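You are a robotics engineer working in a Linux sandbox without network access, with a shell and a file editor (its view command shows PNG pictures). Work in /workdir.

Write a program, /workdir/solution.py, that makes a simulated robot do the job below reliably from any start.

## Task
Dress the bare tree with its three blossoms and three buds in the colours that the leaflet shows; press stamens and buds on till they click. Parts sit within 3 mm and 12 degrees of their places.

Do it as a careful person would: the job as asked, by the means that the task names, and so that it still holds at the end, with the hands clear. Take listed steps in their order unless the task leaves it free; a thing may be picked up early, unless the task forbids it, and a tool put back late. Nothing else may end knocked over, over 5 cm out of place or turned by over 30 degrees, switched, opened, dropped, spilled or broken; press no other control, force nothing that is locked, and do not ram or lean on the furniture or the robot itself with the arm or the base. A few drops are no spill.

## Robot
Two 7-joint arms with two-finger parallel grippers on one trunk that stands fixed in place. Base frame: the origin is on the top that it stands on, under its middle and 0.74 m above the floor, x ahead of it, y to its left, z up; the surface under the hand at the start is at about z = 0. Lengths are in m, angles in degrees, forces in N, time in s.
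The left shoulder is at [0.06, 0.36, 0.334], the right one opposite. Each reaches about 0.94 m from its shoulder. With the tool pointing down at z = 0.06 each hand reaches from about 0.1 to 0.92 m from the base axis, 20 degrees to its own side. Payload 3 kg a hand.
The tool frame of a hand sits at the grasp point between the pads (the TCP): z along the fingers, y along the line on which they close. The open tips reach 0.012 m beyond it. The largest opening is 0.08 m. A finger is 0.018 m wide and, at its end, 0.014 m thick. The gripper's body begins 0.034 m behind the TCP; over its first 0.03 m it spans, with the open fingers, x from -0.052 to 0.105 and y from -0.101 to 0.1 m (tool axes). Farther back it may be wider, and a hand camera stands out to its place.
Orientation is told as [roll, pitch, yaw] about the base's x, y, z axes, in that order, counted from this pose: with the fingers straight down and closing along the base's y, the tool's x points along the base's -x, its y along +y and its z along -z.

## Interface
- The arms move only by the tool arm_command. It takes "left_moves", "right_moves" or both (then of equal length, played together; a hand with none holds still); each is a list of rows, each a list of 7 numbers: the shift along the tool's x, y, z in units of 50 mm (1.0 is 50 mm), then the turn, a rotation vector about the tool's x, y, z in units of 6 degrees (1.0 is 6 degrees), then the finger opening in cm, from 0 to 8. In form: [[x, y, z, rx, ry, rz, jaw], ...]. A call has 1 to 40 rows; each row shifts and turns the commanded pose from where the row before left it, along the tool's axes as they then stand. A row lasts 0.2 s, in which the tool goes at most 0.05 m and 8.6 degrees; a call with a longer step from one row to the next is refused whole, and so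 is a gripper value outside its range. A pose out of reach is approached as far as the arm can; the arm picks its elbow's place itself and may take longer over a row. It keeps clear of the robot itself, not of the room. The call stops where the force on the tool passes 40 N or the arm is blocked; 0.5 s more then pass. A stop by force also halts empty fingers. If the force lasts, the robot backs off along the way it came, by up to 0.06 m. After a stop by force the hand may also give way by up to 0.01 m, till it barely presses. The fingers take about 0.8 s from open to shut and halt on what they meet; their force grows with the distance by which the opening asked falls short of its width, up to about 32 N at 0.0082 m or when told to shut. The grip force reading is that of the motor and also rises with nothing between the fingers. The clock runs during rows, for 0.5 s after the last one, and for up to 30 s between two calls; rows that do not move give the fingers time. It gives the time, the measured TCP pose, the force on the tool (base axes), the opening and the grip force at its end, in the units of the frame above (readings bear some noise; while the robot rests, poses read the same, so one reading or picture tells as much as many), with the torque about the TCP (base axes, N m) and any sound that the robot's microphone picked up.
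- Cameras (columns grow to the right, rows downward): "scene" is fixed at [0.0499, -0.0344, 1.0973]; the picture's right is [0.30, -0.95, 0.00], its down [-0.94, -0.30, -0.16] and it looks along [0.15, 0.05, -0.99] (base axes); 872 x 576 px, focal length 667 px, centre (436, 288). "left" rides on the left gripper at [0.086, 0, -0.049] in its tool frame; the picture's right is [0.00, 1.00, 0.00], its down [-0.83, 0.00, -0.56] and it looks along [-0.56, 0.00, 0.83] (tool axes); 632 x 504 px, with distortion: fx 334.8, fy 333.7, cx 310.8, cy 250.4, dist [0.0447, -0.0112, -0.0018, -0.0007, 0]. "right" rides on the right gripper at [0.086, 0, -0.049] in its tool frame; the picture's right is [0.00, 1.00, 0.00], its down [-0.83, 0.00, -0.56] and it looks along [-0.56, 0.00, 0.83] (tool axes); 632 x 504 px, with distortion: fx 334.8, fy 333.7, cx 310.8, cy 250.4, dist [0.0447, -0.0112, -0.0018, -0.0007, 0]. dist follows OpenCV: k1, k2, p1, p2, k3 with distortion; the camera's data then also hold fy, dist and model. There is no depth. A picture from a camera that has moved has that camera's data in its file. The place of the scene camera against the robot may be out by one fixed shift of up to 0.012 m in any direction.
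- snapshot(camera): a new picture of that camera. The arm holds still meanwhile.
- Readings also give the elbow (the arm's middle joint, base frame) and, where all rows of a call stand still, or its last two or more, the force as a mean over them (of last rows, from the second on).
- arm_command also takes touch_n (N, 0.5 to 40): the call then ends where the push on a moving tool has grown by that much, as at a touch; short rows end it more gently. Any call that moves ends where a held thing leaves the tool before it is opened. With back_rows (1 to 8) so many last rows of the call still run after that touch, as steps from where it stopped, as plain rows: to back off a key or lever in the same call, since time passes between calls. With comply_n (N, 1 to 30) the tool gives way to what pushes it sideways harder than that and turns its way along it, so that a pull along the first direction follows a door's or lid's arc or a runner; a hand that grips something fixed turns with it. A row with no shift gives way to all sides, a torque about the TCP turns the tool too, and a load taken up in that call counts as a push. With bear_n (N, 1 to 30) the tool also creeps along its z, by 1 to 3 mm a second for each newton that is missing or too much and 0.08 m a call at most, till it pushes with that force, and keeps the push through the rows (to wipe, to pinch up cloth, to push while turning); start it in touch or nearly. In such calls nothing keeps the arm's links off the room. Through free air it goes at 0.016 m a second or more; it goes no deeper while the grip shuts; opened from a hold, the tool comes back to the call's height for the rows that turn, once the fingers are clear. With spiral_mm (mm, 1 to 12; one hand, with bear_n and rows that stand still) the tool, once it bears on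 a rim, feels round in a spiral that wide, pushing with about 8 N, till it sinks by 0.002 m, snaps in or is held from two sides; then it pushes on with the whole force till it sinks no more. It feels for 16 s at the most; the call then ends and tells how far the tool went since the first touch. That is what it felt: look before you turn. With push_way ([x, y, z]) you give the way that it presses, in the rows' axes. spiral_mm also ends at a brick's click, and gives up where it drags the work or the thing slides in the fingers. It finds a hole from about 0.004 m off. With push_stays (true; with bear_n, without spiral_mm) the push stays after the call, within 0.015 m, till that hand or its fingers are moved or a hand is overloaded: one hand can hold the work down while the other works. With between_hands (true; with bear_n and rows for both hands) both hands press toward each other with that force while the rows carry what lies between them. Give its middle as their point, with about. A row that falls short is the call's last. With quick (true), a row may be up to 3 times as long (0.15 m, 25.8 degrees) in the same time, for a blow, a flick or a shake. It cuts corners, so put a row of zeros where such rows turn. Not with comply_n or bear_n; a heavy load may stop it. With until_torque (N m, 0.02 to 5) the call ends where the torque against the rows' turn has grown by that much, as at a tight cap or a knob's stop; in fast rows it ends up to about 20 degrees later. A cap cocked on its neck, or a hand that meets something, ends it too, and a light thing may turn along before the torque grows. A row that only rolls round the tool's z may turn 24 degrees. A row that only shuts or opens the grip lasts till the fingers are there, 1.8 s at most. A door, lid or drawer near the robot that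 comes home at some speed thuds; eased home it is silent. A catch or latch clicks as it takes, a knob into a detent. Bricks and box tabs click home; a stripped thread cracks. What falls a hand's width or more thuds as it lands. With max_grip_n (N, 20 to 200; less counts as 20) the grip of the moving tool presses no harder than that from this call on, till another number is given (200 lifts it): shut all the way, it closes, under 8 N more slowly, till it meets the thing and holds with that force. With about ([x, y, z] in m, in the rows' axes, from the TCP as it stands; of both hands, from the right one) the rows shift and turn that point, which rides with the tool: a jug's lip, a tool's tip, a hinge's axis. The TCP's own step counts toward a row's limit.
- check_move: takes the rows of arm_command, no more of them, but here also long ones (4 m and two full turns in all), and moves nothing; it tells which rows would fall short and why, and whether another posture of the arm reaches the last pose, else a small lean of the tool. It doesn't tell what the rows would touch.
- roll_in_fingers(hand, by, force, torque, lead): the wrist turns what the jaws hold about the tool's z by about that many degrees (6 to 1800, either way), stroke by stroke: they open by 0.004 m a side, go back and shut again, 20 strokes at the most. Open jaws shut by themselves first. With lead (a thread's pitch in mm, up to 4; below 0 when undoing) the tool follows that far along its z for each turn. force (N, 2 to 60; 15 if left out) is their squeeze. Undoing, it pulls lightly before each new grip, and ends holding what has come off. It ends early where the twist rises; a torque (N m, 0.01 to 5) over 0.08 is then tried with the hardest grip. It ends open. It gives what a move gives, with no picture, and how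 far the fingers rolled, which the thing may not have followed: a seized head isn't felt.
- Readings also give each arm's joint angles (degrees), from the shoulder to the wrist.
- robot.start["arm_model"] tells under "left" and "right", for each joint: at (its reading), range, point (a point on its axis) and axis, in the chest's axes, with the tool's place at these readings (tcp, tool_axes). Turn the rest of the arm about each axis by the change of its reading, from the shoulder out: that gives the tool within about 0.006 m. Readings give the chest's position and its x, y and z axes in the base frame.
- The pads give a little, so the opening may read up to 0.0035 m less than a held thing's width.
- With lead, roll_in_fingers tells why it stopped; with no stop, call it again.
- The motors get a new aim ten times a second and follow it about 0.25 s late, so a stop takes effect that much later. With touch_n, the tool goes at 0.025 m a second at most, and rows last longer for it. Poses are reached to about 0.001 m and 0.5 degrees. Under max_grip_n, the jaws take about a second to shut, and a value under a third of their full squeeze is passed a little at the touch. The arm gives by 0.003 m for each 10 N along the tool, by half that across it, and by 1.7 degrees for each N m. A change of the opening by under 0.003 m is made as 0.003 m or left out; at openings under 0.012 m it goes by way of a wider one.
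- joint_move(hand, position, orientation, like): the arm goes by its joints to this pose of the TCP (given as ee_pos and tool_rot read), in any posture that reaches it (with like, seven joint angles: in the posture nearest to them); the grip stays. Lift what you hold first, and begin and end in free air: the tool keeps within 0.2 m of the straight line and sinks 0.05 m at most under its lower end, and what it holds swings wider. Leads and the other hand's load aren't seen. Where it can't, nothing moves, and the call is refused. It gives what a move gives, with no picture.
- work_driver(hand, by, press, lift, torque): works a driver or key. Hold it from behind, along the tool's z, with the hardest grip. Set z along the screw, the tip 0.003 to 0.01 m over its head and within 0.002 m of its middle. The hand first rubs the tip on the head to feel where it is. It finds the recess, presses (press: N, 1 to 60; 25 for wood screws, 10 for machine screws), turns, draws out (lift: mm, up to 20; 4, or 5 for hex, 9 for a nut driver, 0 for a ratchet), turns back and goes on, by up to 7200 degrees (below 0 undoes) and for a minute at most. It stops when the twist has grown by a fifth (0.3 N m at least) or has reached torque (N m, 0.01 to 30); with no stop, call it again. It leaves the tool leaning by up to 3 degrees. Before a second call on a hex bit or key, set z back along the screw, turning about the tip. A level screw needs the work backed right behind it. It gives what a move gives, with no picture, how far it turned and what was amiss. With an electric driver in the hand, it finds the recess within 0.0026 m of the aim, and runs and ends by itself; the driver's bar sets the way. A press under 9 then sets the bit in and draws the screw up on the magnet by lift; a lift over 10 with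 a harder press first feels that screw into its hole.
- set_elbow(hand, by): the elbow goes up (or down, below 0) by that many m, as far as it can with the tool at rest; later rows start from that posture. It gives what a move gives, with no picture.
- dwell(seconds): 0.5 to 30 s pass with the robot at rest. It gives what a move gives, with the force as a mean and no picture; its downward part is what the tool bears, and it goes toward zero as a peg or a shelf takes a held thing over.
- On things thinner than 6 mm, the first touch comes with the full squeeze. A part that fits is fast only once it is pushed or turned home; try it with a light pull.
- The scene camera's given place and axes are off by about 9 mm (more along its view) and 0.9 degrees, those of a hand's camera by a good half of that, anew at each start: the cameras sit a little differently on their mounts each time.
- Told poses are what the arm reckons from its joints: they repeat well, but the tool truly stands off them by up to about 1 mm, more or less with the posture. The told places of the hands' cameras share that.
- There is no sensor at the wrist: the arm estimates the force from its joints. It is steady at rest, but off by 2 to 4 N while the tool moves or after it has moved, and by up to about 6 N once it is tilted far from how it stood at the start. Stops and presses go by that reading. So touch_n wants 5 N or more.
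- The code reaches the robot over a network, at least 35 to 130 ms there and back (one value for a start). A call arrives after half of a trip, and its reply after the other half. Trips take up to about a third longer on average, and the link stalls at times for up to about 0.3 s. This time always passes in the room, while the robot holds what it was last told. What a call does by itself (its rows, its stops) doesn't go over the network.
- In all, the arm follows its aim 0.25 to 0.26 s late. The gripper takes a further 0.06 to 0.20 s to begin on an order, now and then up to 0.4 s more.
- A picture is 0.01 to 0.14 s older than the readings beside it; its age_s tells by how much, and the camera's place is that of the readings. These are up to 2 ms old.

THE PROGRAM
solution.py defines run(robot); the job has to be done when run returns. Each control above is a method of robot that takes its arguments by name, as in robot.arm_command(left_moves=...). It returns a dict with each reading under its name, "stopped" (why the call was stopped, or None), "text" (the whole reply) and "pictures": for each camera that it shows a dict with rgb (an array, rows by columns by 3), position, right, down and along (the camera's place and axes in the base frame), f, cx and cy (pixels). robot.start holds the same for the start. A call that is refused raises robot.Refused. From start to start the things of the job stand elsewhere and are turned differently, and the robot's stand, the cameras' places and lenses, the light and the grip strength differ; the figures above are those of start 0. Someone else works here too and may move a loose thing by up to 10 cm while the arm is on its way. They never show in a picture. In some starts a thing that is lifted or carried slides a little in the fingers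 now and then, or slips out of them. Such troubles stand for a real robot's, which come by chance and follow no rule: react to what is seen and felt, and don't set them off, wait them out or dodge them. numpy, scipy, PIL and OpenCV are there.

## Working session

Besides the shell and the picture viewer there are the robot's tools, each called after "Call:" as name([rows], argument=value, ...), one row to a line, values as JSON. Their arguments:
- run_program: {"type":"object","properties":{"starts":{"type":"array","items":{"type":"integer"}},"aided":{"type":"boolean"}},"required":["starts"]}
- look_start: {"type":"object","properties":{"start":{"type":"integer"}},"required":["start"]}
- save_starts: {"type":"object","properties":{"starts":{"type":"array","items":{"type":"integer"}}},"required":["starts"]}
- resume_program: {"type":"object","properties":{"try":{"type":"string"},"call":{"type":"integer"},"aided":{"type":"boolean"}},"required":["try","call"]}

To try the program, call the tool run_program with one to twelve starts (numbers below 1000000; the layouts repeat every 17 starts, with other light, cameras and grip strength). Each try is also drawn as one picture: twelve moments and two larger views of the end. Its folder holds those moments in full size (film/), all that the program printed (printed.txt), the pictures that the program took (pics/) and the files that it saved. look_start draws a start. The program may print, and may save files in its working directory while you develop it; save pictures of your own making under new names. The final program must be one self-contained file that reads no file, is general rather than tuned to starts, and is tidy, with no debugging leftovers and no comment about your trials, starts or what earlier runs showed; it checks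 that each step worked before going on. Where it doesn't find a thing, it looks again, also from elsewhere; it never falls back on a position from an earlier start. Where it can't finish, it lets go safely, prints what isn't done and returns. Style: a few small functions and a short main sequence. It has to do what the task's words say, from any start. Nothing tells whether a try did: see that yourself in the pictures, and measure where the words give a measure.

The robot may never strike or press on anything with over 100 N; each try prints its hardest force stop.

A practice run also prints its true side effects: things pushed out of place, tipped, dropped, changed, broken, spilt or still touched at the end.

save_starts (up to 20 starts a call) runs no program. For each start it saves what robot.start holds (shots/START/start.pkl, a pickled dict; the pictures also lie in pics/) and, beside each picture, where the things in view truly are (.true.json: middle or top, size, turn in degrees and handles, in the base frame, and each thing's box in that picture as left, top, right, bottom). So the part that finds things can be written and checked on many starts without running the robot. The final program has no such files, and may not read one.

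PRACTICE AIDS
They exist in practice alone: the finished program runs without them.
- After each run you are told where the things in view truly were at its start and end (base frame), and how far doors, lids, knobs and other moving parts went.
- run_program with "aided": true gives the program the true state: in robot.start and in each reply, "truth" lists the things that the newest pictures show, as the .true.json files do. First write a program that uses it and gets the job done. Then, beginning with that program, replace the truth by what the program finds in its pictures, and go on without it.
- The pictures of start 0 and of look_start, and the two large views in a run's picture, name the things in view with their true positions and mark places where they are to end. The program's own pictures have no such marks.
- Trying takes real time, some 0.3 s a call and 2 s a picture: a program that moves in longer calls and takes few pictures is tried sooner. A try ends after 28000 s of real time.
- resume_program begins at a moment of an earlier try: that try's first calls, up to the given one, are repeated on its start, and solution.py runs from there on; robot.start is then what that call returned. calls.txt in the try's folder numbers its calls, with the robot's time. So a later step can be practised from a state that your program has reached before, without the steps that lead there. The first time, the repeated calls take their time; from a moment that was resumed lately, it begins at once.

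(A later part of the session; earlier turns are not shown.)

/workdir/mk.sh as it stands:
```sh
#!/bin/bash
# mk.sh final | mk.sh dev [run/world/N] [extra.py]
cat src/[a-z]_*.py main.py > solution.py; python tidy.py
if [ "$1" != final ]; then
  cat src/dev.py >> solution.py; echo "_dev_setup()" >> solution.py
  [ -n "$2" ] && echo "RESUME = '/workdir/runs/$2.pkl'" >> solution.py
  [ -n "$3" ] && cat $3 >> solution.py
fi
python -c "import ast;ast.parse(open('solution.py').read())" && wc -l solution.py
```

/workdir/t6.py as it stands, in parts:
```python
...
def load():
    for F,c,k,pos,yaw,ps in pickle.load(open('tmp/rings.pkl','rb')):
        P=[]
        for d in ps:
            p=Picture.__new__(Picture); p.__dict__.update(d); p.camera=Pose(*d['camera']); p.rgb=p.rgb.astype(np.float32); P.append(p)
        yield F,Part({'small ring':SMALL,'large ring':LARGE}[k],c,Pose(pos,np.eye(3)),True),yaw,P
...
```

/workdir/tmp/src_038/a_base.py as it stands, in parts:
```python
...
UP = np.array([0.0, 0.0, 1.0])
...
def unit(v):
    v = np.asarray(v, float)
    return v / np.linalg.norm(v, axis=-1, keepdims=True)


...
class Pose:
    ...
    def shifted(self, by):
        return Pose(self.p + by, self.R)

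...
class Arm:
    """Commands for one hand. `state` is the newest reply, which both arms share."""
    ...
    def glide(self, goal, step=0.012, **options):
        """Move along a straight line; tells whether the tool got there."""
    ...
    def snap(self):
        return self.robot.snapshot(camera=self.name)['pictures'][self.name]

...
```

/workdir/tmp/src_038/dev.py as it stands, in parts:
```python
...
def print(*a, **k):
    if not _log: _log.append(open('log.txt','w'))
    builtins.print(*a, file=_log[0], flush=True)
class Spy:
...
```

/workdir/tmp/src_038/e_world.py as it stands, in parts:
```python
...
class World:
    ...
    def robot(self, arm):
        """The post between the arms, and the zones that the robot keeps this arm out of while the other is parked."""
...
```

Call:
run_program(starts=[2013,2014,2015,2016,2017,2018])

```text
start 2013: the program ran to its end; ended at 1061 s after 696 calls; force stops 0; side effects: none; picture: runs/038_start2013/film.png
truly, at the start (base frame, m): large petal ring middle [0.453, 0.378, 0.009], turned 158.0 degrees; small petal ring middle [0.316, 0.317, 0.017], turned 170.0 degrees; large petal ring middle [0.37, 0.153, 0.018], turned -13.0 degrees; small petal ring middle [0.263, 0.145, 0.017], turned -8.0 degrees; large petal ring middle [0.187, 0.17, 0.018], turned -62.0 degrees; small petal ring middle [0.221, 0.251, 0.017], turned -45.0 degrees; stamen middle [0.421, -0.208, 0.016], turned -57.0 degrees; flower bud middle [0.326, -0.296, 0.02], turned -37.0 degrees; stamen middle [0.133, -0.146, 0.007], turned 117.0 degrees; flower bud middle [0.368, -0.215, 0.02], turned -169.0 degrees; stamen middle [0.17, -0.144, 0.016], turned -154.0 degrees; flower bud middle [0.427, -0.058, 0.02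], turned -142.0 degrees; blossom tree leaflet middle [0.577, -0.041, 0.133], turned -89.0 degrees
truly, at the end (base frame, m): large petal ring middle [0.249, 0.062, 0.122], turned 128.0 degrees; small petal ring middle [0.249, 0.062, 0.13], turned 125.0 degrees; large petal ring middle [0.235, -0.025, 0.136], turned -88.0 degrees; small petal ring middle [0.234, -0.026, 0.144], turned -162.0 degrees; large petal ring middle [0.241, -0.113, 0.116], turned -17.0 degrees; small petal ring middle [0.241, -0.113, 0.124], turned 55.0 degrees; stamen middle [0.249, 0.062, 0.142], turned 39.0 degrees; flower bud middle [0.315, 0.028, 0.159], turned 24.0 degrees; stamen middle [0.235, -0.026, 0.156], turned 130.0 degrees; flower bud middle [0.311, -0.064, 0.171], turned 92.0 degrees; stamen middle [0.241, -0.114, 0.136], turned 123.0 degrees; flower bud middle [0.311, -0.138, 0.151], turned 90.0 degrees
Trying again: the white large ring has moved.
The tree is dressed.

start 2014: the program ran to its end; ended at 856 s after 579 calls; force stops 0; side effects: none; picture: runs/038_start2014/film.png
truly, at the start (base frame, m): large petal ring middle [0.241, 0.506, 0.009], turned -70.0 degrees; small petal ring middle [0.208, 0.393, 0.017], turned 83.0 degrees; large petal ring middle [0.271, 0.295, 0.018], turned 34.0 degrees; small petal ring middle [0.491, 0.088, 0.017], turned 65.0 degrees; large petal ring middle [0.366, 0.536, 0.009], turned 153.0 degrees; small petal ring middle [0.413, 0.315, 0.017], turned 140.0 degrees; flower bud middle [0.516, -0.268, 0.01], turned 24.0 degrees; flower bud middle [0.457, -0.308, 0.019], turned 14.0 degrees; stamen middle [0.444, -0.097, 0.016], turned -127.0 degrees; flower bud middle [0.424, -0.183, 0.019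], turned 100.0 degrees; blossom tree leaflet middle [0.63, 0.07, 0.133], turned -90.0 degrees
truly, at the end (base frame, m): large petal ring middle [0.299, 0.162, 0.122], turned -161.0 degrees; small petal ring middle [0.298, 0.162, 0.13], turned 54.0 degrees; large petal ring middle [0.284, 0.075, 0.136], turned -161.0 degrees; small petal ring middle [0.285, 0.075, 0.144], turned 127.0 degrees; large petal ring middle [0.29, -0.014, 0.116], turned 53.0 degrees; small petal ring middle [0.29, -0.014, 0.124], turned 126.0 degrees; stamen middle [0.298, 0.162, 0.142], turned -164.0 degrees; flower bud middle [0.36, 0.036, 0.171], turned -36.0 degrees; stamen middle [0.284, 0.074, 0.156], turned -44.0 degrees; flower bud middle [0.36, -0.038, 0.151], turned 24.0 degrees; stamen middle [0.29, -0.014, 0.136], turned -39.0 degrees; flower bud middle [0.364, 0.128, 0.159], turned 50.0 degrees
Trying again: the yellow stamen has slipped out of the fingers.
The tree is dressed.

start 2015: the program ran to its end; ended at 975 s after 657 calls; force stops 0; side effects: none; picture: runs/038_start2015/film.png
truly, at the start (base frame, m): large petal ring middle [0.48, 0.058, 0.018], turned 83.0 degrees; small petal ring middle [0.201, 0.358, 0.012], turned -8.0 degrees; large petal ring middle [0.409, 0.393, 0.009], turned -124.0 degrees; small petal ring middle [0.189, 0.278, 0.01], turned 95.0 degrees; large petal ring middle [0.302, 0.156, 0.018], turned 34.0 degrees; small petal ring middle [0.447, 0.194, 0.017], turned 80.0 degrees; stamen middle [0.466, -0.154, 0.016], turned 95.0 degrees; flower bud middle [0.325, -0.316, 0.019], turned 165.0 degrees; stamen middle [0.498, -0.015, 0.016], turned 154.0 degrees; flower bud middle [0.415, -0.384, 0.019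], turned -98.0 degrees; stamen middle [0.177, -0.123, 0.007], turned 35.0 degrees; flower bud middle [0.251, -0.251, 0.019], turned -95.0 degrees; blossom tree leaflet middle [0.631, -0.052, 0.133], turned -91.0 degrees; bare tree middle [0.322, -0.03, 0.087], turned -90.0 degrees; grey project board middle [0.35, -0.03, 0.005], turned -90.0 degrees
truly, at the end (base frame, m): large petal ring middle [0.298, 0.062, 0.122], turned 53.0 degrees; small petal ring middle [0.298, 0.062, 0.13], turned -19.0 degrees; large petal ring middle [0.284, -0.026, 0.136], turned 128.0 degrees; small petal ring middle [0.284, -0.026, 0.144], turned 125.0 degrees; large petal ring middle [0.29, -0.114, 0.116], turned -91.0 degrees; small petal ring middle [0.29, -0.114, 0.124], turned 55.0 degrees; stamen middle [0.284, -0.026, 0.156], turned -22.0 degrees; flower bud middle [0.36, -0.064, 0.171], turned -25.0 degrees; stamen middle [0.29, -0.114, 0.136], turned 109.0 degrees; flower bud middle [0.364, 0.028, 0.159], turned 158.0 degrees; stamen middle [0.298, 0.062, 0.142], turned 25.0 degrees; flower bud middle [0.36, -0.138, 0.151], turned 45.0 degrees
The tree is dressed.

start 2016: the program ran to its end; ended at 1020 s after 705 calls; force stops 0; side effects: none; picture: runs/038_start2016/film.png
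truly, at the start (base frame, m): large petal ring middle [0.454, 0.414, 0.009], turned -47.0 degrees; small petal ring middle [0.059, 0.226, 0.008], turned -51.0 degrees; large petal ring middle [0.588, 0.287, 0.009], turned 161.0 degrees; small petal ring middle [0.462, 0.043, 0.017], turned -109.0 degrees; large petal ring middle [0.149, 0.119, 0.009], turned -175.0 degrees; small petal ring middle [0.323, 0.34, 0.017], turned 155.0 degrees; stamen middle [0.396, -0.428, 0.007], turned 118.0 degrees; flower bud middle [0.388, -0.372, 0.02], turned 44.0 degrees; stamen middle [0.177, -0.089, 0.007], turned 35.0 degrees; flower bud middle [0.145, -0.219, 0.011], turned 25.0 degrees; stamen middle [0.317, -0.43, 0.007], turned -83.0 degrees; flower bud middle [0.22, -0.152, 0.02], turned 137.0 degrees; blossom tree leaflet middle [0.624, 0.004, 0.133], turned -88.0 degrees; bare tree middle [0.322, -0.03, 0.087], turned -90.0 degrees; grey project board middle [0.35, -0.03, 0.005], turned -90.0 degrees
truly, at the end (base frame, m): large petal ring middle [0.298, 0.062, 0.122], turned -87.0 degrees; small petal ring middle [0.298, 0.062, 0.13], turned 54.0 degrees; large petal ring middle [0.284, -0.026, 0.136], turned -159.0 degrees; small petal ring middle [0.284, -0.026, 0.144], turned -89.0 degrees; large petal ring middle [0.29, -0.114, 0.116], turned 55.0 degrees; small petal ring middle [0.29, -0.114, 0.124], turned 55.0 degrees; stamen middle [0.29, -0.114, 0.136], turned 137.0 degrees; flower bud middle [0.364, 0.028, 0.159], turned 165.0 degrees; stamen middle [0.284, -0.026, 0.156], turned 143.0 degrees; flower bud middle [0.36, -0.064, 0.171], turned -160.0 degrees; stamen middle [0.298, 0.062, 0.142], turned 88.0 degrees; flower bud middle [0.36, -0.138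, 0.151], turned 50.0 degrees
Trying again: the yellow stamen has slipped out of the fingers.
Trying again: the pink bud has slipped out of the fingers.
The tree is dressed.

start 2017: the program ran to its end; ended at 1041 s after 669 calls; force stops 0; side effects: none; picture: runs/038_start2017/film.png
truly, at the start (base frame, m): large petal ring middle [0.143, 0.103, 0.009], turned 49.0 degrees; small petal ring middle [0.441, 0.071, 0.017], turned 160.0 degrees; large petal ring middle [0.287, 0.398, 0.009], turned -150.0 degrees; small petal ring middle [0.378, 0.34, 0.017], turned -90.0 degrees; large petal ring middle [0.036, 0.197, 0.009], turned 68.0 degrees; small petal ring middle [0.437, 0.154, 0.017], turned 158.0 degrees; stamen middle [0.271, -0.395, 0.016], turned 111.0 degrees; flower bud middle [0.416, -0.162, 0.02], turned 32.0 degrees; stamen middle [0.429, -0.115, 0.016], turned -33.0 degrees; flower bud middle [0.477, -0.304, 0.02], turned 98.0 degrees; stamen middle [0.206, -0.336, 0.016], turned 147.0 degrees; flower bud middle [0.526, -0.36, 0.01], turned -85.0 degrees; blossom tree leaflet middle [0.62, 0.003, 0.133], turned -90.0 degrees; bare tree middle [0.322, -0.03, 0.087], turned -90.0 degrees; grey project board middle [0.35, -0.03, 0.005], turned -90.0 degrees
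truly, at the end (base frame, m): large petal ring middle [0.298, 0.062, 0.122], turned -15.0 degrees; small petal ring middle [0.298, 0.062, 0.13], turned 126.0 degrees; large petal ring middle [0.284, -0.026, 0.136], turned -160.0 degrees; small petal ring middle [0.284, -0.026, 0.144], turned -160.0 degrees; large petal ring middle [0.29, -0.114, 0.116], turned -162.0 degrees; small petal ring middle [0.29, -0.114, 0.124], turned 53.0 degrees; stamen middle [0.298, 0.062, 0.142], turned -84.0 degrees; flower bud middle [0.36, -0.138, 0.151], turned -53.0 degrees; stamen middle [0.29, -0.114, 0.136], turned -74.0 degrees; flower bud middle [0.36, -0.064, 0.171], turned 2.0 degrees; stamen middle [0.284, -0.026, 0.156], turned -45.0 degrees; flower bud middle [0.364, 0.028, 0.159], turned -129.0 degrees
The tree is dressed.

start 2018: the program ran to its end; ended at 967 s after 630 calls; force stops 1, the hardest at 40 N; side effects: none; picture: runs/038_start2018/film.png
truly, at the start (base frame, m): large petal ring middle [0.47, 0.286, 0.018], turned -65.0 degrees; small petal ring middle [0.09, 0.163, 0.008], turned 155.0 degrees; large petal ring middle [0.388, 0.317, 0.018], turned 92.0 degrees; small petal ring middle [0.426, 0.069, 0.017], turned 1.0 degrees; large petal ring middle [0.304, 0.186, 0.018], turned 24.0 degrees; small petal ring middle [0.271, 0.374, 0.008], turned -14.0 degrees; stamen middle [0.49, -0.273, 0.016], turned -155.0 degrees; flower bud middle [0.372, -0.405, 0.02], turned 93.0 degrees; stamen middle [0.175, -0.2, 0.007], turned -65.0 degrees; flower bud middle [0.246, -0.199, 0.02], turned 114.0 degrees; stamen middle [0.307, -0.233, 0.016], turned 102.0 degrees; flower bud middle [0.491, -0.374, 0.02], turned -28.0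 degrees; blossom tree leaflet middle [0.625, -0.05, 0.133], turned -89.0 degrees; bare tree middle [0.322, -0.03, 0.087], turned -90.0 degrees; grey project board middle [0.35, -0.03, 0.005], turned -90.0 degrees
truly, at the end (base frame, m): large petal ring middle [0.298, 0.062, 0.122], turned 55.0 degrees; small petal ring middle [0.298, 0.062, 0.13], turned 51.0 degrees; large petal ring middle [0.284, -0.026, 0.136], turned -17.0 degrees; small petal ring middle [0.284, -0.026, 0.144], turned -88.0 degrees; large petal ring middle [0.289, -0.114, 0.116], turned -161.0 degrees; small petal ring middle [0.289, -0.114, 0.124], turned -20.0 degrees; stamen middle [0.29, -0.114, 0.136], turned 46.0 degrees; flower bud middle [0.36, -0.138, 0.151], turned -83.0 degrees; stamen middle [0.284, -0.026, 0.156], turned 23.0 degrees; flower bud middle [0.36, -0.064, 0.171], turned -16.0 degrees; stamen middle [0.298, 0.062, 0.142], turned 156.0 degrees; flower bud middle [0.364, 0.028, 0.159], turned -4.0 degrees
The tree is dressed.
```

```bash
cd /workdir && ls runs/038_start2018 && head -5 runs/038_start2018/calls.txt | cut -c1-300 && grep -n -i -E "stop|40" runs/038_start2018/calls.txt | cut -c1-260 | head -20; cat runs/038_start2018/printed.txt
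```

```text
calls.txt
film
film.png
pics
printed.txt
solution.py
1 1.4 s arm_command
2 2.5 s arm_command
3 4.3 s joint_move
4 5.8 s joint_move
5 5.9 s snapshot
40:40 50.5 s joint_move
140:140 215.3 s joint_move
240:240 378.4 s arm_command
257:257 400.0 s joint_move
258:258 400.1 s snapshot
259:259 401.9 s arm_command
260:260 404.2 s joint_move
261:261 404.4 s snapshot
262:262 407.0 s arm_command
263:263 408.1 s arm_command
264:264 409.5 s arm_command
282:282 440.8 s joint_move
340:340 536.0 s joint_move
400:400 627.1 s arm_command
401:401 627.2 s snapshot
402:402 630.8 s joint_move
403:403 633.4 s joint_move
404:404 633.5 s snapshot
405:405 635.3 s joint_move
406:406 636.5 s joint_move
The tree is dressed.
```

View /workdir/runs/038_start2018/film.png

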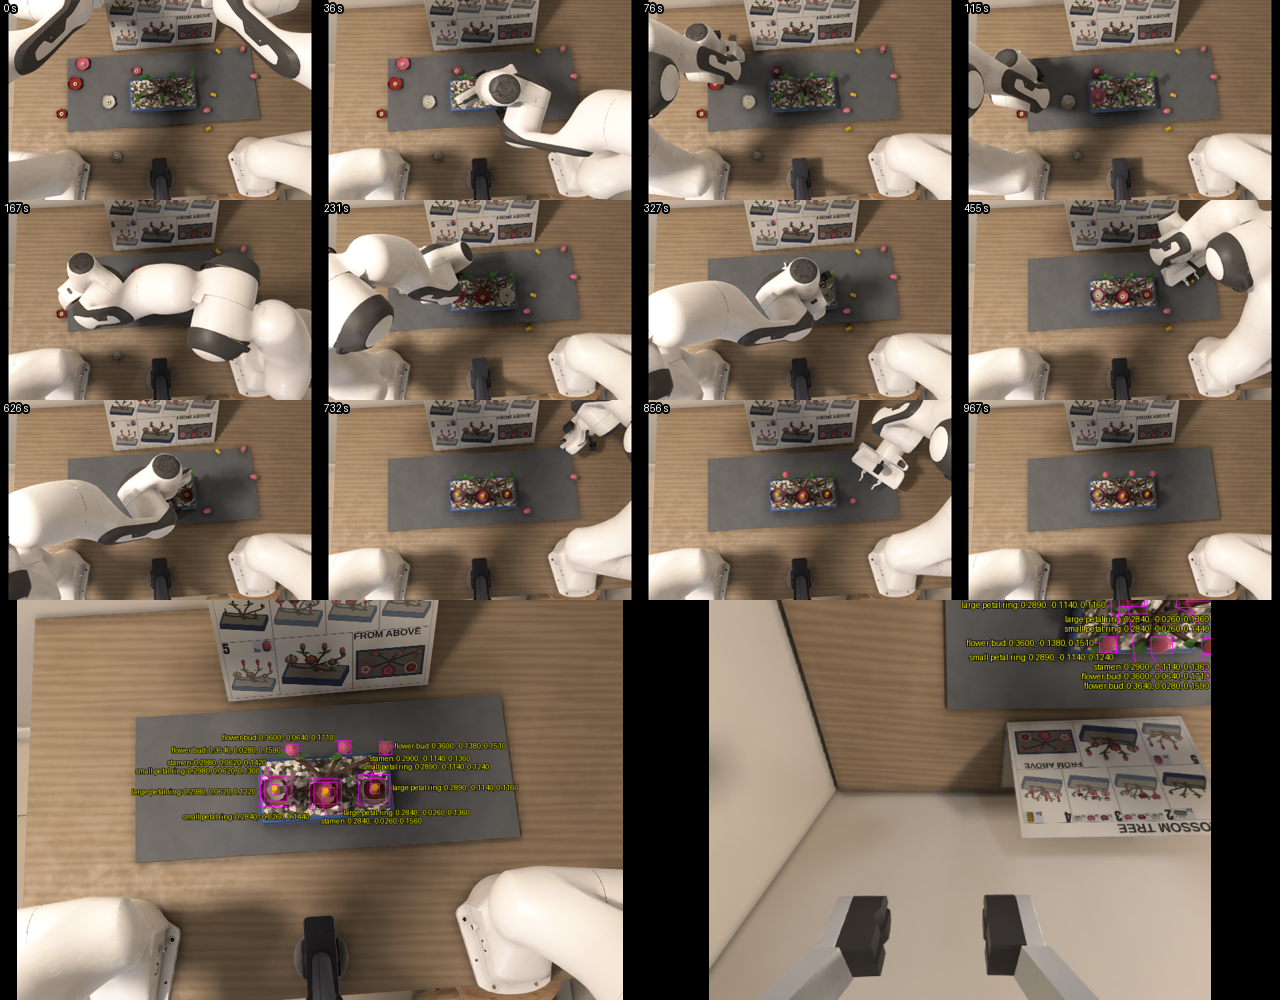

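```bash
cd /workdir && grep -n -i -E "passed|40 N|exceed" runs/036_start2003/log.txt | head; grep -o -E "stopped in row [0-9]+ \([a-z ]+\): .{0,60}" runs/036_start2003/log.txt | sed 's/row [0-9]*//' | sort | uniq -c
```

```text
134:   [139] t=199.7 arm_c left [0.1853, 0.401, 0.0223] [-0.1, 51.9, -2.0] F[-1.8, 0.3, 0.7] w=0.0698  stopped in row 11 (left hand): the force on the tool passed its limit at 40 N (the reading 
      2 stopped in  (left hand): it sank and bears again, or is held from two sides; the comm
      6 stopped in  (left hand): the force on the tool changed by as much as was asked; the c
      1 stopped in  (left hand): the force on the tool passed its limit at 40 N (the reading 
      1 stopped in  (right hand): it sank and bears again, or is held from two sides; the com 
      3 stopped in  (right hand): the force on the tool changed by as much as was asked; the  
```

```bash
cd /workdir && cat src/dev.py | head -120
```

```text
import pickle, time
np.set_printoptions(suppress=True, precision=4, linewidth=200)
import builtins
_log=[]
def print(*a, **k):
    if not _log: _log.append(open('log.txt','w'))
    builtins.print(*a, file=_log[0], flush=True)
class Spy:
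    def __init__(s, robot):
        s.r = robot; s.start = {**robot.start, 'arm_model': robot.start.get('arm_model') or pickle.load(open('/workdir/shots/%d/start.pkl' % (int(os.getcwd().split('start')[-1]) % 17), 'rb'))['arm_model']}; s.Refused = robot.Refused; s.D = []; s.n = 0; s.last = robot.start; s.tag=''; s.truth=robot.start.get('truth')
    def __getattr__(s, name):
        f = getattr(s.r, name)
        def call(**kw):
            try: o = f(**kw)
            except s.Refused as e:
                s.n += 1; print(f'   [{s.n}] REFUSED', name, str(e)[:200], {k: np.round(v, 3).tolist() if k != 'hand' else v for k, v in kw.items() if 'moves' not in k}); raise
            s.n += 1
            if s.n > 1100: raise SystemError('too long')
            if name == 'snapshot':
                h = kw['camera']; s.truth = o.get('truth')
                s.D.append(dict(n=s.n, h=h, pic=o['pictures'][h], truth=o.get('truth'), tag=s.tag, state={k: v for k, v in s.last.items() if k not in ('pictures', 'text', 'truth', 'arm_model')}))
            elif 't' in o:
                s.last = o
                h = kw.get('hand') or ('left' if 'left_moves' in kw else 'right')
                extra = ''
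                if name == 'joint_move':
                    extra = f"err {np.linalg.norm(np.array(o[h+'_ee_pos'])-kw['position'])*1000:.1f} dq {np.abs(np.array(o[h+'_joint angles'])-kw['like']).max():.1f} J {np.round(o[h+'_joint angles']).astype(int).tolist()}"
                print(f"   [{s.n}] t={o['t']} {name[:5]} {h} {o[h+'_ee_pos']} {o[h+'_tool_rot']} F{o[h+'_ft_force']} w={o[h+'_width']} {extra} {(o['stopped'] or '')[:90]} {'HEARD '+str(o['heard']) if 'heard' in o else ''}")
            return o
        return call
    def save(s): pickle.dump(s.D, open('D.pkl', 'wb'))

import os
RESUME = None
def _pose(p): return None if p is None else (p.p, p.R)
def _kind(n): return {k.name: k for k in (LARGE, SMALL, STAMEN, BUD)}[n]
def keep(robot, w, jobs):
    job = lambda j: (j.peg, j.kind.name, j.colour)
    d = dict(poses={k: _pose(getattr(w, k)) for k in ('pot', 'board', 'panel')}, seats=w.seats, marks=w.marks, jobs=[job(j) for j in jobs], done=[job(j) for j in w.done],
             loose=[(p.kind.name, p.colour, _pose(p.pose), p.sure) for p in w.loose], arms=[(a.mount, a.gains, _pose(a.aim), a.jaw) for a in w.arms])
    os.makedirs('world', exist_ok=True); pickle.dump(d, open(f'world/{robot.n}.pkl', 'wb')); print('KEPT', robot.n)
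def restore(w, path=None):
    path = path or RESUME
    if not path: return None
    d = pickle.load(open(path, 'rb')); job = lambda j: Job(j[0], _kind(j[1]), j[2])
    for k, v in d['poses'].items(): setattr(w, k, Pose(*v))
    w.pot_home = w.pot.p
    w.seats, w.marks, w.done = d['seats'], d['marks'], [job(j) for j in d['done']]
    w.loose = [Part(_kind(n), c, Pose(*p), s) for n, c, p, s in d['loose']]
    for a, (a.mount, a.gains, aim, a.jaw) in zip(w.arms, d['arms']): a.aim = Pose(*aim)
    return [job(j) for j in d['jobs']]


def _trace(name, show):
    f = globals()[name]
    def g(*a, **k):
        r = f(*a, **k); t = show(r, *a)
        if t: print(t)
        return r
    globals()[name] = g
_mm = lambda v: np.round(np.asarray(v) * 1000, 1)
_last = {}
def _dev_setup():
    global print
    _trace('fit_part', lambda r, *a: _last.update(pose=r[0], support=round(float(r[1]), 2)))
    _trace('measure', lambda r, p, seen: f"measure {seen[0]} {_last.get('support')} " + (f'{r.middle} {r.pose.axis}' if r else 'None'))
    _trace('still_there', lambda r, arm, part: f"still there {part} {r} {_mm(_last['pose'].p - part.pose.p)} {_last['support']}")
    _trace('sits', lambda r, w, job, p: f"sits {job} {r} {_mm(_last['pose'].p - w.seated(job).pose.p)} {_last['support']}")
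    _trace('in_fingers', lambda r, arm, p: f"in fingers {arm.load} was {_mm(arm.load.pose.p)} is {_mm(r.p)} {np.round(np.degrees(r.axis[:2]), 1)} {_last['support']}")
    _trace('track', lambda r, p, pot, m: f"track {_mm(r.p - pot.p)} {np.round(Rotation.from_matrix(pot.R.T @ r.R).as_rotvec(degrees=True), 2)}")
    _trace('fit_board', lambda r, *a: f'board {r[0].p} {r[1]:.2f}')
    _trace('study_tree', lambda r, w, arm: f'tree {arm.name} {arm.mount} {w.pot.p}')
    _trace('list_loose', lambda r, w, p: 'LOOSE ' + ', '.join(f'{p} {p.middle[:2].round(2)}' for p in w.loose))
    _trace('thread', lambda r, arm, job, home: f'threaded {_mm(arm.pose.p - home.p)}')
    take0, dress0, set_up0, run0 = take, dress, set_up, run
    def take1(world, part, grip):
        print('GRIP', part, part.pose.p, part.pose.axis, grip.arm.name, 'regrips', grip.regrips, 'cost', round(grip.cost)); return take0(world, part, grip)
    def set_up1(world):
        _last['jobs'] = restore(world) or set_up0(world); print('JOBS', [str(j) for j in _last['jobs']]); return _last['jobs']
    def dress1(world, job):
        robot = world.arms[0].robot; robot.tag = str(job); keep(robot, world, _last['jobs']); print('JOB', job)
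        dress0(world, job); print('RESULT', job, job in world.done)
    def run1(robot):
        robot = Spy(robot)
        try: run0(robot)
        finally: robot.save()
    globals().update(take=take1, dress=dress1, set_up=set_up1, run=run1)
```

```bash
cd /workdir && sed -n 122,146p runs/036_start2003/log.txt | cut -c1-230; ls runs/036_start2003 runs/036_start2003/world | head -40; sed -n 135,142p runs/036_start2003/calls.txt
```

```text
sits red large ring on peg 2 True [-0.6 -0.5 -0.2] 0.87
RESULT red large ring on peg 2 True
KEPT 130
JOB white large ring on peg 3
   [131] t=187.0 joint left [0.2426, 0.2561, 0.1572] [1.4, 33.5, -60.1] F[-1.1, -1.6, -0.7] w=0.067 err 0.6 dq 0.8 J [40, -21, -1, 169, -14, 64, -11]  
   [132] t=188.5 joint left [0.2222, 0.3462, 0.0749] [0.5, 50.0, -59.4] F[-0.4, -0.4, 0.2] w=0.067 err 0.4 dq 4.3 J [32, 3, -5, 169, -30, 56, -5]  
   [134] t=192.0 joint left [0.2038, 0.4795, 0.0564] [0.1, 64.9, 80.1] F[-2.4, -0.6, 2.0] w=0.067 err 0.1 dq 1.9 J [-59, 22, 1, 152, 21, 70, 3]  
measure white large ring 0.95 [0.1885 0.4016 0.0128] [-0.4045  0.0145  0.9144]
GRIP white large ring [0.1922 0.4015 0.0045] [-0.4045  0.0145  0.9144] left regrips 1 cost 136
   [136] t=194.1 arm_c left [0.2039, 0.4795, 0.0564] [0.1, 64.9, 80.0] F[-2.4, -0.3, 2.6] w=0.0698   
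   [137] t=196.5 joint left [0.2072, 0.401, 0.0665] [-0.2, 52.0, -2.2] F[-2.2, 0.2, 0.7] w=0.0698 err 0.2 dq 0.9 J [-8, 9, 0, 164, -9, 59, -2]  
still there white large ring True [ 0.2 -0.1  0.1] 0.94
   [139] t=199.7 arm_c left [0.1853, 0.401, 0.0223] [-0.1, 51.9, -2.0] F[-1.8, 0.3, 0.7] w=0.0698  stopped in row 11 (left hand): the force on the tool passed its limit at 40 N (the reading 
   [140] t=201.5 arm_c left [0.1853, 0.4009, 0.0223] [-0.1, 51.8, -1.9] F[-1.7, -0.1, 0.8] w=0.0549   
   [141] t=202.5 arm_c left [0.1928, 0.4023, 0.0359] [-0.2, 51.8, -2.0] F[-2.9, -0.4, 0.1] w=0.0549   
   [142] t=205.1 joint left [0.2367, 0.3741, 0.0517] [2.2, 59.6, 21.3] F[-3.6, -0.5, 0.2] w=0.0549 err 0.4 dq 0.2 J [-12, 20, 1, 154, 7, 66, 2]  
   [143] t=206.4 joint left [0.2753, 0.3389, 0.0556] [1.2, 69.5, 43.7] F[-3.3, 0.2, 2.7] w=0.0549 err 0.4 dq 1.8 J [-17, 26, 2, 146, 25, 76, 4]  
   [144] t=207.5 joint left [0.3252, 0.3185, 0.0621] [0.0, 78.1, 60.0] F[-3.7, -1.0, 2.7] w=0.0549 err 0.7 dq 0.9 J [-24, 32, 4, 141, 38, 83, 7]  
   [145] t=208.8 arm_c left [0.3198, 0.3103, 0.0557] [-0.1, 78.1, 59.8] F[-2.2, -0.3, 3.3] w=0.0549   
   [146] t=210.5 arm_c left [0.3204, 0.3105, 0.0507] [-0.2, 78.1, 59.8] F[-3.1, -1.3, 4.2] w=0.0549  stopped in row 5 (left hand): the force on the tool changed by as much as was asked; the c 
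   [147] t=211.6 arm_c left [0.3204, 0.3105, 0.0507] [-0.1, 78.1, 59.9] F[-2.9, -1.4, 4.1] w=0.0667   
   [148] t=213.2 arm_c left [0.3349, 0.3369, 0.0895] [0.0, 77.9, 60.0] F[-3.4, -0.2, 2.2] w=0.0667   
   [149] t=214.5 joint left [0.3589, 0.3776, 0.0651] [0.2, 65.2, 60.2] F[-4.1, -1.3, 2.2] w=0.0667 err 0.9 dq 0.2 J [-28, 26, 4, 139, 32, 76, 11]  
   [151] t=216.5 joint left [0.3362, 0.3227, 0.1075] [0.0, 19.8, 40.2] F[-0.7, 2.0, -0.2] w=0.0667 err 0.2 dq 0.2 J [3, -8, 0, 168, 22, 38, 24]  
measure white large ring 1.0 [0.3193 0.309  0.0174] [-0.0005 -0.0006  1.    ]
runs/036_start2003:
D.pkl
calls.txt
film
film.png
log.txt
pics
printed.txt
solution.py
world

runs/036_start2003/world:
130.pkl
173.pkl
214.pkl
239.pkl
265.pkl
376.pkl
447.pkl
47.pkl
506.pkl
581.pkl
632.pkl
70.pkl
135 192.1 s snapshot
136 194.1 s arm_command
137 196.5 s joint_move
138 196.7 s snapshot
139 199.7 s arm_command
140 201.5 s arm_command
141 202.5 s arm_command
142 205.1 s joint_move
```

```bash
cd /workdir && cat > tmp/x_stop.py <<'EOF'

def run(robot):
    state = dict(robot.start)
    sp = Spy(robot); 
    arm = Arm(sp, 'left', state)
    arm.jaw = 0.0698
    p = arm.pose
    goal = p.shifted(-0.05 * unit(UP - p.axis))
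    arm.glide(goal, 0.005, touch_n=8)
    print(goal.p, arm.state['text'])
    arm.snap(); sp.snapshot(camera='scene')
EOF
bash mk.sh dev "" tmp/x_stop.py; grep -n "start = \|def __init__(s, robot" src/dev.py | head -3; python - <<'EOF'
import pickle
D=pickle.load(open('/workdir/runs/036_start2003/D.pkl','rb'))
for d in D:
    if d['n'] in (133,135,138): print(d['n'], d['state'].get('left_ee_pos'), [t for t in d['truth'] if 'ring' in str(t.get('name',t))][:3])
EOF
ls runs/036_start2003/pics | head -50
```

```text
1964 solution.py
11:    def __init__(s, robot):
12:        s.r = robot; s.start = {**robot.start, 'arm_model': robot.start.get('arm_model') or pickle.load(open('/workdir/shots/%d/start.pkl' % (int(os.getcwd().split('start')[-1]) % 17), 'rb'))['arm_model']}; s.Refused = robot.Refused; s.D = []; s.n = 0; s.last = robot.start; s.tag=''; s.truth=robot.start.get('truth')
133 [0.2222, 0.3462, 0.0749] [{'name': 'large petal ring', 'centre': [0.298, 0.161, 0.122], 'size': [0.056, 0.056, 0.018], 'yaw': -161.0, 'tilt': 0, 'foot_top_z': [0.113, 0.131]}, {'name': 'small petal ring', 'centre': [0.311, 0.461, 0.01], 'size': [0.039, 0.039, 0.015], 'yaw': 145.0, 'tilt': 29, 'foot_top_z': [-0.01, 0.03]}, {'name': 'large petal ring', 'centre': [0.284, 0.073, 0.136], 'size': [0.056, 0.056, 0.018], 'yaw': 54.0, 'tilt': 0, 'foot_top_z': [0.127, 0.145]}]
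135 [0.2038, 0.4795, 0.0564] [{'name': 'large petal ring', 'centre': [0.298, 0.161, 0.122], 'size': [0.056, 0.056, 0.018], 'yaw': -161.0, 'tilt': 0, 'foot_top_z': [0.113, 0.131]}, {'name': 'small petal ring', 'centre': [0.311, 0.461, 0.01], 'size': [0.039, 0.039, 0.015], 'yaw': 145.0, 'tilt': 29, 'foot_top_z': [-0.01, 0.03]}, {'name': 'large petal ring', 'centre': [0.284, 0.073, 0.136], 'size': [0.056, 0.056, 0.018], 'yaw': 54.0, 'tilt': 0, 'foot_top_z': [0.127, 0.145]}]
138 [0.2072, 0.401, 0.0665] [{'name': 'large petal ring', 'centre': [0.298, 0.161, 0.122], 'size': [0.056, 0.056, 0.018], 'yaw': -161.0, 'tilt': 0, 'foot_top_z': [0.113, 0.131]}, {'name': 'small petal ring', 'centre': [0.311, 0.461, 0.01], 'size': [0.039, 0.039, 0.015], 'yaw': 145.0, 'tilt': 29, 'foot_top_z': [-0.01, 0.03]}, {'name': 'large petal ring', 'centre': [0.284, 0.073, 0.136], 'size': [0.056, 0.056, 0.018], 'yaw': 54.0, 'tilt': 0, 'foot_top_z': [0.127, 0.145]}]
000_left.json
000_left.png
000_right.json
000_right.png
000_scene.json
000_scene.png
006_left.json
006_left.png
008_left.json
008_left.png
011_left.json
011_left.png
013_left.json
013_left.png
017_right.json
017_right.png
019_right.json
019_right.png
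021_right.json
021_right.png
024_right.json
024_right.png
026_right.json
026_right.png
029_right.json
029_right.png
031_right.json
031_right.png
034_right.json
034_right.png
036_right.json
036_right.png
038_right.json
038_right.png
042_left.json
042_left.png
044_left.json
044_left.png
047_left.json
047_left.png
049_left.json
049_left.png
052_left.json
052_left.png
054_left.json
054_left.png
057_left.json
057_left.png
059_left.json
059_left.png
```

Call:
resume_program(try="036_start2003", call=138, aided=true)

```text
start 2003: the program ran to its end; ended at 200 s after 3 calls; force stops 0; side effects: tree board is still touched; picture: runs/039_start2003/film.png
truly, at the start (base frame, m): large petal ring middle [0.35, 0.28, 0.018], turned -90.0 degrees; small petal ring middle [0.311, 0.461, 0.01], turned 145.0 degrees; large petal ring middle [0.397, 0.498, 0.009], turned 123.0 degrees; small petal ring middle [0.218, 0.23, 0.017], turned 104.0 degrees; large petal ring middle [0.189, 0.402, 0.013], turned 97.0 degrees; small petal ring middle [0.467, 0.25, 0.017], turned -148.0 degrees; stamen middle [0.171, -0.127, 0.007], turned -111.0 degrees; flower bud middle [0.451, -0.3, 0.019], turned -160.0 degrees; stamen middle [0.201, -0.144, 0.016], turned 103.0 degrees; flower bud middle [0.398, -0.304, 0.019], turned 104.0 degrees; stamen middle [0.457, -0.246, 0.016], turned -110.0 degrees; flower bud middle [0.213, 0.011, 0.019], turned 125.0 degrees; blossom tree leaflet middle [0.615, 0.093, 0.133], turned -91.0 degrees; bare tree middle [0.322, 0.07, 0.087], turned -90.0 degrees; grey project board middle [0.35, 0.07, 0.005], turned -90.0 degrees
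truly, at the end (base frame, m): large petal ring middle [0.298, 0.161, 0.122], turned -161.0 degrees; small petal ring middle [0.311, 0.461, 0.01], turned 145.0 degrees; large petal ring middle [0.284, 0.073, 0.136], turned 54.0 degrees; large petal ring middle [0.189, 0.402, 0.013], turned 97.0 degrees; small petal ring middle [0.467, 0.25, 0.017], turned -148.0 degrees; stamen middle [0.171, -0.127, 0.007], turned -111.0 degrees; flower bud middle [0.451, -0.3, 0.02], turned -160.0 degrees; stamen middle [0.201, -0.145, 0.016], turned 103.0 degrees; flower bud middle [0.398, -0.304, 0.02], turned 104.0 degrees; stamen middle [0.457, -0.246, 0.016], turned -110.0 degrees; flower bud middle [0.213, 0.011, 0.02], turned 125.0 degrees; bare tree middle [0.321, 0.07, 0.087], turned -90.0 degrees; grey project board middle [0.35, 0.07, 0.005], turned -90.0 degrees
```

```bash
cd /workdir && cat runs/039_start2003/log.txt | cut -c1-700; ls runs/039_start2003/pics
```

```text
   [1] t=199.7 arm_c left [0.186, 0.4019, 0.0222] [-0.2, 51.9, -2.0] F[-1.9, 0.2, 1.5] w=0.0698  stopped in row 10 (left hand): the force on the tool changed by as much as was asked; the  
[0.1853 0.4016 0.0213] t: 199.7
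left_ee_pos: [0.186, 0.4019, 0.0222]
left_tool_rot: [-0.2, 51.9, -2.0]
left_ft_force: [-1.9, 0.2, 1.5]
left_ft_torque: [-0.31, -0.47, -0.04]
left_width: 0.0698
left_finger_force: 0.0
left_joint angles: [-8.2, 18.5, -1.1, 165.0, -11.4, 48.4, 0.3]
left_elbow: [0.2361, 0.3868, 0.608]
right_ee_pos: [0.4006, -0.3992, 0.6199]
right_tool_rot: [-0.1, 0.0, 0.0]
right_ft_force: [-0.8, 2.3, 0.5]
right_ft_torque: [-0.28, -0.16, 0.08]
right_width: 0.067
right_finger_force: 0.0
right_joint angles: [-6.1, -31.4, -0.3, 106.2, -0.2, 105.1, -6.4]
right_elbow: [-0.0341, -0.35, 0.647]
left joints allow a turn about the tool's z of: [10.0, -70.0]
chest position: [-0.0001, 0.0002, 0.3342]
chest axes: [[1.0, 0.0, 0.0], [0.0, 1.0, 0.0], [0.0, 0.0, 1.0]]
stopped in row 10 (left hand): the force on the tool changed by as much as was asked; the commanded pose now lies on the row's line, as far along as the tool got
167_left.json
167_left.png
169_left.json
169_left.png
170_scene.json
170_scene.png
```

```bash
cd /workdir && bash mk.sh dev
```

```text
1953 solution.py
```

Call:
run_program(starts=[2018], aided=true)

```text
start 2018: the program ran to its end; ended at 998 s after 636 calls; force stops 0; side effects: none; picture: runs/040_start2018/film.png
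truly, at the start (base frame, m): large petal ring middle [0.47, 0.286, 0.018], turned -65.0 degrees; small petal ring middle [0.09, 0.163, 0.008], turned 155.0 degrees; large petal ring middle [0.388, 0.317, 0.018], turned 92.0 degrees; small petal ring middle [0.426, 0.069, 0.017], turned 1.0 degrees; large petal ring middle [0.304, 0.186, 0.018], turned 24.0 degrees; small petal ring middle [0.271, 0.374, 0.008], turned -14.0 degrees; stamen middle [0.49, -0.273, 0.016], turned -155.0 degrees; flower bud middle [0.372, -0.405, 0.02], turned 93.0 degrees; stamen middle [0.175, -0.2, 0.007], turned -65.0 degrees; flower bud middle [0.246, -0.199, 0.02], turned 114.0 degrees; stamen middle [0.307, -0.233, 0.016], turned 102.0 degrees; flower bud middle [0.491, -0.374, 0.02], turned -28.0 degrees; blossom tree leaflet middle [0.625, -0.05, 0.133], turned -89.0 degrees; bare tree middle [0.322, -0.03, 0.087], turned -90.0 degrees; grey project board middle [0.35, -0.03, 0.005], turned -90.0 degrees
truly, at the end (base frame, m): large petal ring middle [0.298, 0.062, 0.122], turned 55.0 degrees; small petal ring middle [0.298, 0.062, 0.13], turned 125.0 degrees; large petal ring middle [0.284, -0.026, 0.136], turned -17.0 degrees; small petal ring middle [0.284, -0.026, 0.144], turned -23.0 degrees; large petal ring middle [0.29, -0.114, 0.116], turned 54.0 degrees; small petal ring middle [0.29, -0.114, 0.124], turned 126.0 degrees; stamen middle [0.29, -0.114, 0.136], turned 45.0 degrees; flower bud middle [0.36, -0.138, 0.151], turned 76.0 degrees; stamen middle [0.284, -0.026, 0.156], turned 111.0 degrees; flower bud middle [0.36, -0.064, 0.171], turned -59.0 degrees; stamen middle [0.298, 0.062, 0.142], turned 2.0 degrees; flower bud middle [0.364, 0.028, 0.159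], turned -136.0 degrees
```

```bash
cd /workdir && cat > solution.py <<'EOF'
def run(robot):
    print(robot.start['stopped'])
    print([l for l in robot.start['text'].splitlines() if 'left_' in l])
EOF
cat runs/038_start2018/pics/1*_left.json | head -30; diff <(cut -d' ' -f1,4 runs/038_start2018/calls.txt) <(cut -d' ' -f1,4 runs/040_start2018/calls.txt) | head -5
```

```text
{"position": [0.3678, -0.0111, 0.2496], "right": [0.1769, -0.9842, -0.0016], "down": [-0.8146, -0.1474, 0.5609], "along": [-0.5523, -0.098, -0.8278], "f": 334.8, "cx": 310.8, "cy": 250.4, "fy": 333.7, "dist": [0.0447, -0.0112, -0.0018, -0.0007, 0], "model": "radial", "age_s": 0.078}{"position": [0.3671, -0.0099, 0.2482], "right": [0.1783, -0.984, 0.0049], "down": [-0.8107, -0.1441, 0.5676], "along": [-0.5577, -0.1051, -0.8234], "f": 334.8, "cx": 310.8, "cy": 250.4, "fy": 333.7, "dist": [0.0447, -0.0112, -0.0018, -0.0007, 0], "model": "radial", "age_s": 0.093}{"position": [0.2632, 0.1864, 0.1825], "right": [-0.0019, 1.0, 0.0025], "down": [0.9704, 0.0012, 0.2415], "along": [0.2415, 0.0029, -0.9704], "f": 334.8, "cx": 310.8, "cy": 250.4, "fy": 333.7, "dist": [0.0447, -0.0112, -0.0018, -0.0007, 0], "model": "radial", "age_s": 0.066}{"position": [0.3862, 0.216, 0.1638], "right": [-0.3439, 0.9391, 0.0013], "down": [0.8073, 0.2962, -0.5106], "along": [-0.4798, -0.1745, -0.8599], "f": 334.8, "cx": 310.8, "cy": 250.4, "fy": 333.7, "dist": [0.0447, -0.0112, -0.0018, -0.0007, 0], "model": "radial", "age_s": 0.069}{"position": [0.1729, 0.1941, 0.1533], "right": [-0.3438, 0.939, 0.0013], "down": [0.8074, 0.2964, -0.5101], "along": [-0.4794, -0.1743, -0.8601], "f": 334.8, "cx": 310.8, "cy": 250.4, "fy": 333.7, "dist": [0.0447, -0.0112, -0.0018, -0.0007, 0], "model": "radial", "age_s": 0.072}{"position": [0.0942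, 0.163, 0.1769], "right": [0.3394, 0.9406, 0.002], "down": [0.9405, -0.3393, -0.0171], "along": [-0.0153, 0.0076, -0.9999], "f": 334.8, "cx": 310.8, "cy": 250.4, "fy": 333.7, "dist": [0.0447, -0.0112, -0.0018, -0.0007, 0], "model": "radial", "age_s": 0.087}{"position": [0.0702, 0.1658, 0.1565], "right": [0.1711, 0.9853, 0.0035], "down": [0.9819, -0.1702, -0.0829], "along": [-0.0812, 0.0176, -0.9965], "f": 334.8, "cx": 310.8, "cy": 250.4, "fy": 333.7, "dist": [0.0447, -0.0112, -0.0018, -0.0007, 0], "model": "radial", "age_s": 0.095}{"position": [0.297, 0.3449, 0.1644], "right": [0.6403, 0.7681, -0.0031], "down": [0.6728, -0.5589, 0.4848], "along": [0.3707, -0.3125, -0.8746], "f": 334.8, "cx": 310.8, "cy": 250.4, "fy": 333.7, "dist": [0.0447, -0.0112, -0.0018, -0.0007, 0], "model": "radial", "age_s": 0.08}{"position": [0.3681, 0.2453, 0.1791], "right": [0.9847, 0.1742, 0.0002], "down": [0.1677, -0.9476, -0.2717], "along": [-0.0471, 0.2676, -0.9624], "f": 334.8, "cx": 310.8, "cy": 250.4, "fy": 333.7, "dist": [0.0447, -0.0112, -0.0018, -0.0007, 0], "model": "radial", "age_s": 0.093}70,76c70,76
< 70 arm_command
< 71 snapshot
< 72 joint_move
< 73 snapshot
```

Call:
resume_program(try="036_start2003", call=139, aided=true)

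```text
start 2003: the program ran to its end; ended at 200 s after 0 calls; force stops 1, the hardest at 40 N; side effects: tree board is still touched; picture: runs/041_start2003/film.png
truly, at the start (base frame, m): large petal ring middle [0.35, 0.28, 0.018], turned -90.0 degrees; small petal ring middle [0.311, 0.461, 0.01], turned 145.0 degrees; large petal ring middle [0.397, 0.498, 0.009], turned 123.0 degrees; small petal ring middle [0.218, 0.23, 0.017], turned 104.0 degrees; large petal ring middle [0.189, 0.402, 0.013], turned 97.0 degrees; small petal ring middle [0.467, 0.25, 0.017], turned -148.0 degrees; stamen middle [0.171, -0.127, 0.007], turned -111.0 degrees; flower bud middle [0.451, -0.3, 0.019], turned -160.0 degrees; stamen middle [0.201, -0.144, 0.016], turned 103.0 degrees; flower bud middle [0.398, -0.304, 0.019], turned 104.0 degrees; stamen middle [0.457, -0.246, 0.016], turned -110.0 degrees; flower bud middle [0.213, 0.011, 0.019], turned 125.0 degrees; blossom tree leaflet middle [0.615, 0.093, 0.133], turned -91.0 degrees; bare tree middle [0.322, 0.07, 0.087], turned -90.0 degrees; grey project board middle [0.35, 0.07, 0.005], turned -90.0 degrees
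truly, at the end (base frame, m): large petal ring middle [0.298, 0.161, 0.122], turned -161.0 degrees; small petal ring middle [0.311, 0.461, 0.01], turned 145.0 degrees; large petal ring middle [0.284, 0.073, 0.136], turned 54.0 degrees; large petal ring middle [0.189, 0.402, 0.013], turned 97.0 degrees; small petal ring middle [0.467, 0.25, 0.017], turned -148.0 degrees; stamen middle [0.171, -0.127, 0.007], turned -111.0 degrees; flower bud middle [0.451, -0.3, 0.02], turned -160.0 degrees; stamen middle [0.201, -0.145, 0.016], turned 103.0 degrees; flower bud middle [0.398, -0.304, 0.02], turned 104.0 degrees; stamen middle [0.457, -0.246, 0.016], turned -110.0 degrees; flower bud middle [0.213, 0.011, 0.02], turned 125.0 degrees; bare tree middle [0.321, 0.07, 0.087], turned -90.0 degrees; grey project board middle [0.35, 0.07, 0.005], turned -90.0 degrees
stopped in row 11 (left hand): the force on the tool passed its limit at 40 N (the readings are from after the stop); the commanded pose is now the measured one
['left_ee_pos: [0.1852, 0.4009, 0.0222]', 'left_tool_rot: [-0.1, 51.9, -2.0]', 'left_ft_force: [-1.8, 0.3, 0.7]', 'left_ft_torque: [-0.28, -0.41, -0.04]', 'left_width: 0.0698', 'left_finger_force: 0.1', 'left_joint angles: [-8.2, 18.5, -1.0, 165.1, -11.3, 48.4, 0.4]', 'left_elbow: [0.2359, 0.3869, 0.608]']
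```

Call:
resume_program(try="038_start2018", call=262, aided=true)

```text
start 2018: the program ran to its end; ended at 407 s after 0 calls; force stops 0; side effects: none; picture: runs/042_start2018/film.png
truly, at the start (base frame, m): large petal ring middle [0.47, 0.286, 0.018], turned -65.0 degrees; small petal ring middle [0.09, 0.163, 0.008], turned 155.0 degrees; large petal ring middle [0.388, 0.317, 0.018], turned 92.0 degrees; small petal ring middle [0.426, 0.069, 0.017], turned 1.0 degrees; large petal ring middle [0.304, 0.186, 0.018], turned 24.0 degrees; small petal ring middle [0.271, 0.374, 0.008], turned -14.0 degrees; stamen middle [0.49, -0.273, 0.016], turned -155.0 degrees; flower bud middle [0.372, -0.405, 0.02], turned 93.0 degrees; stamen middle [0.175, -0.2, 0.007], turned -65.0 degrees; flower bud middle [0.246, -0.199, 0.02], turned 114.0 degrees; stamen middle [0.307, -0.233, 0.016], turned 102.0 degrees; flower bud middle [0.491, -0.374, 0.02], turned -28.0 degrees; blossom tree leaflet middle [0.625, -0.05, 0.133], turned -89.0 degrees; bare tree middle [0.322, -0.03, 0.087], turned -90.0 degrees; grey project board middle [0.35, -0.03, 0.005], turned -90.0 degrees
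truly, at the end (base frame, m): large petal ring middle [0.298, 0.062, 0.122], turned 55.0 degrees; small petal ring middle [0.298, 0.062, 0.13], turned 51.0 degrees; large petal ring middle [0.284, -0.026, 0.136], turned -17.0 degrees; small petal ring middle [0.284, -0.026, 0.144], turned -88.0 degrees; large petal ring middle [0.29, -0.114, 0.116], turned -161.0 degrees; small petal ring middle [0.29, -0.114, 0.124], turned -20.0 degrees; stamen middle [0.488, -0.271, 0.016], turned 129.0 degrees; stamen middle [0.175, -0.2, 0.007], turned -65.0 degrees; flower bud middle [0.243, -0.2, 0.019], turned -169.0 degrees; stamen middle [0.306, -0.232, 0.016], turned 158.0 degrees; bare tree middle [0.321, -0.03, 0.087], turned -90.0 degrees; grey project board middle [0.35, -0.03, 0.005], turned -90.0 degrees; blossom tree leaflet middle [0.625, -0.05, 0.133], turned -89.0 degrees
None
['left_ee_pos: [0.3997, 0.4001, 0.62]', 'left_tool_rot: [0.0, 0.0, 0.1]', 'left_ft_force: [-2.1, 1.2, 0.4]', 'left_ft_torque: [-0.18, -0.2, -0.07]', 'left_width: 0.05', 'left_finger_force: 0.0', 'left_joint angles: [-8.0, -31.5, 0.8, 106.2, 0.4, 105.3, -7.2]', 'left_elbow: [-0.034, 0.3461, 0.6469]']
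```

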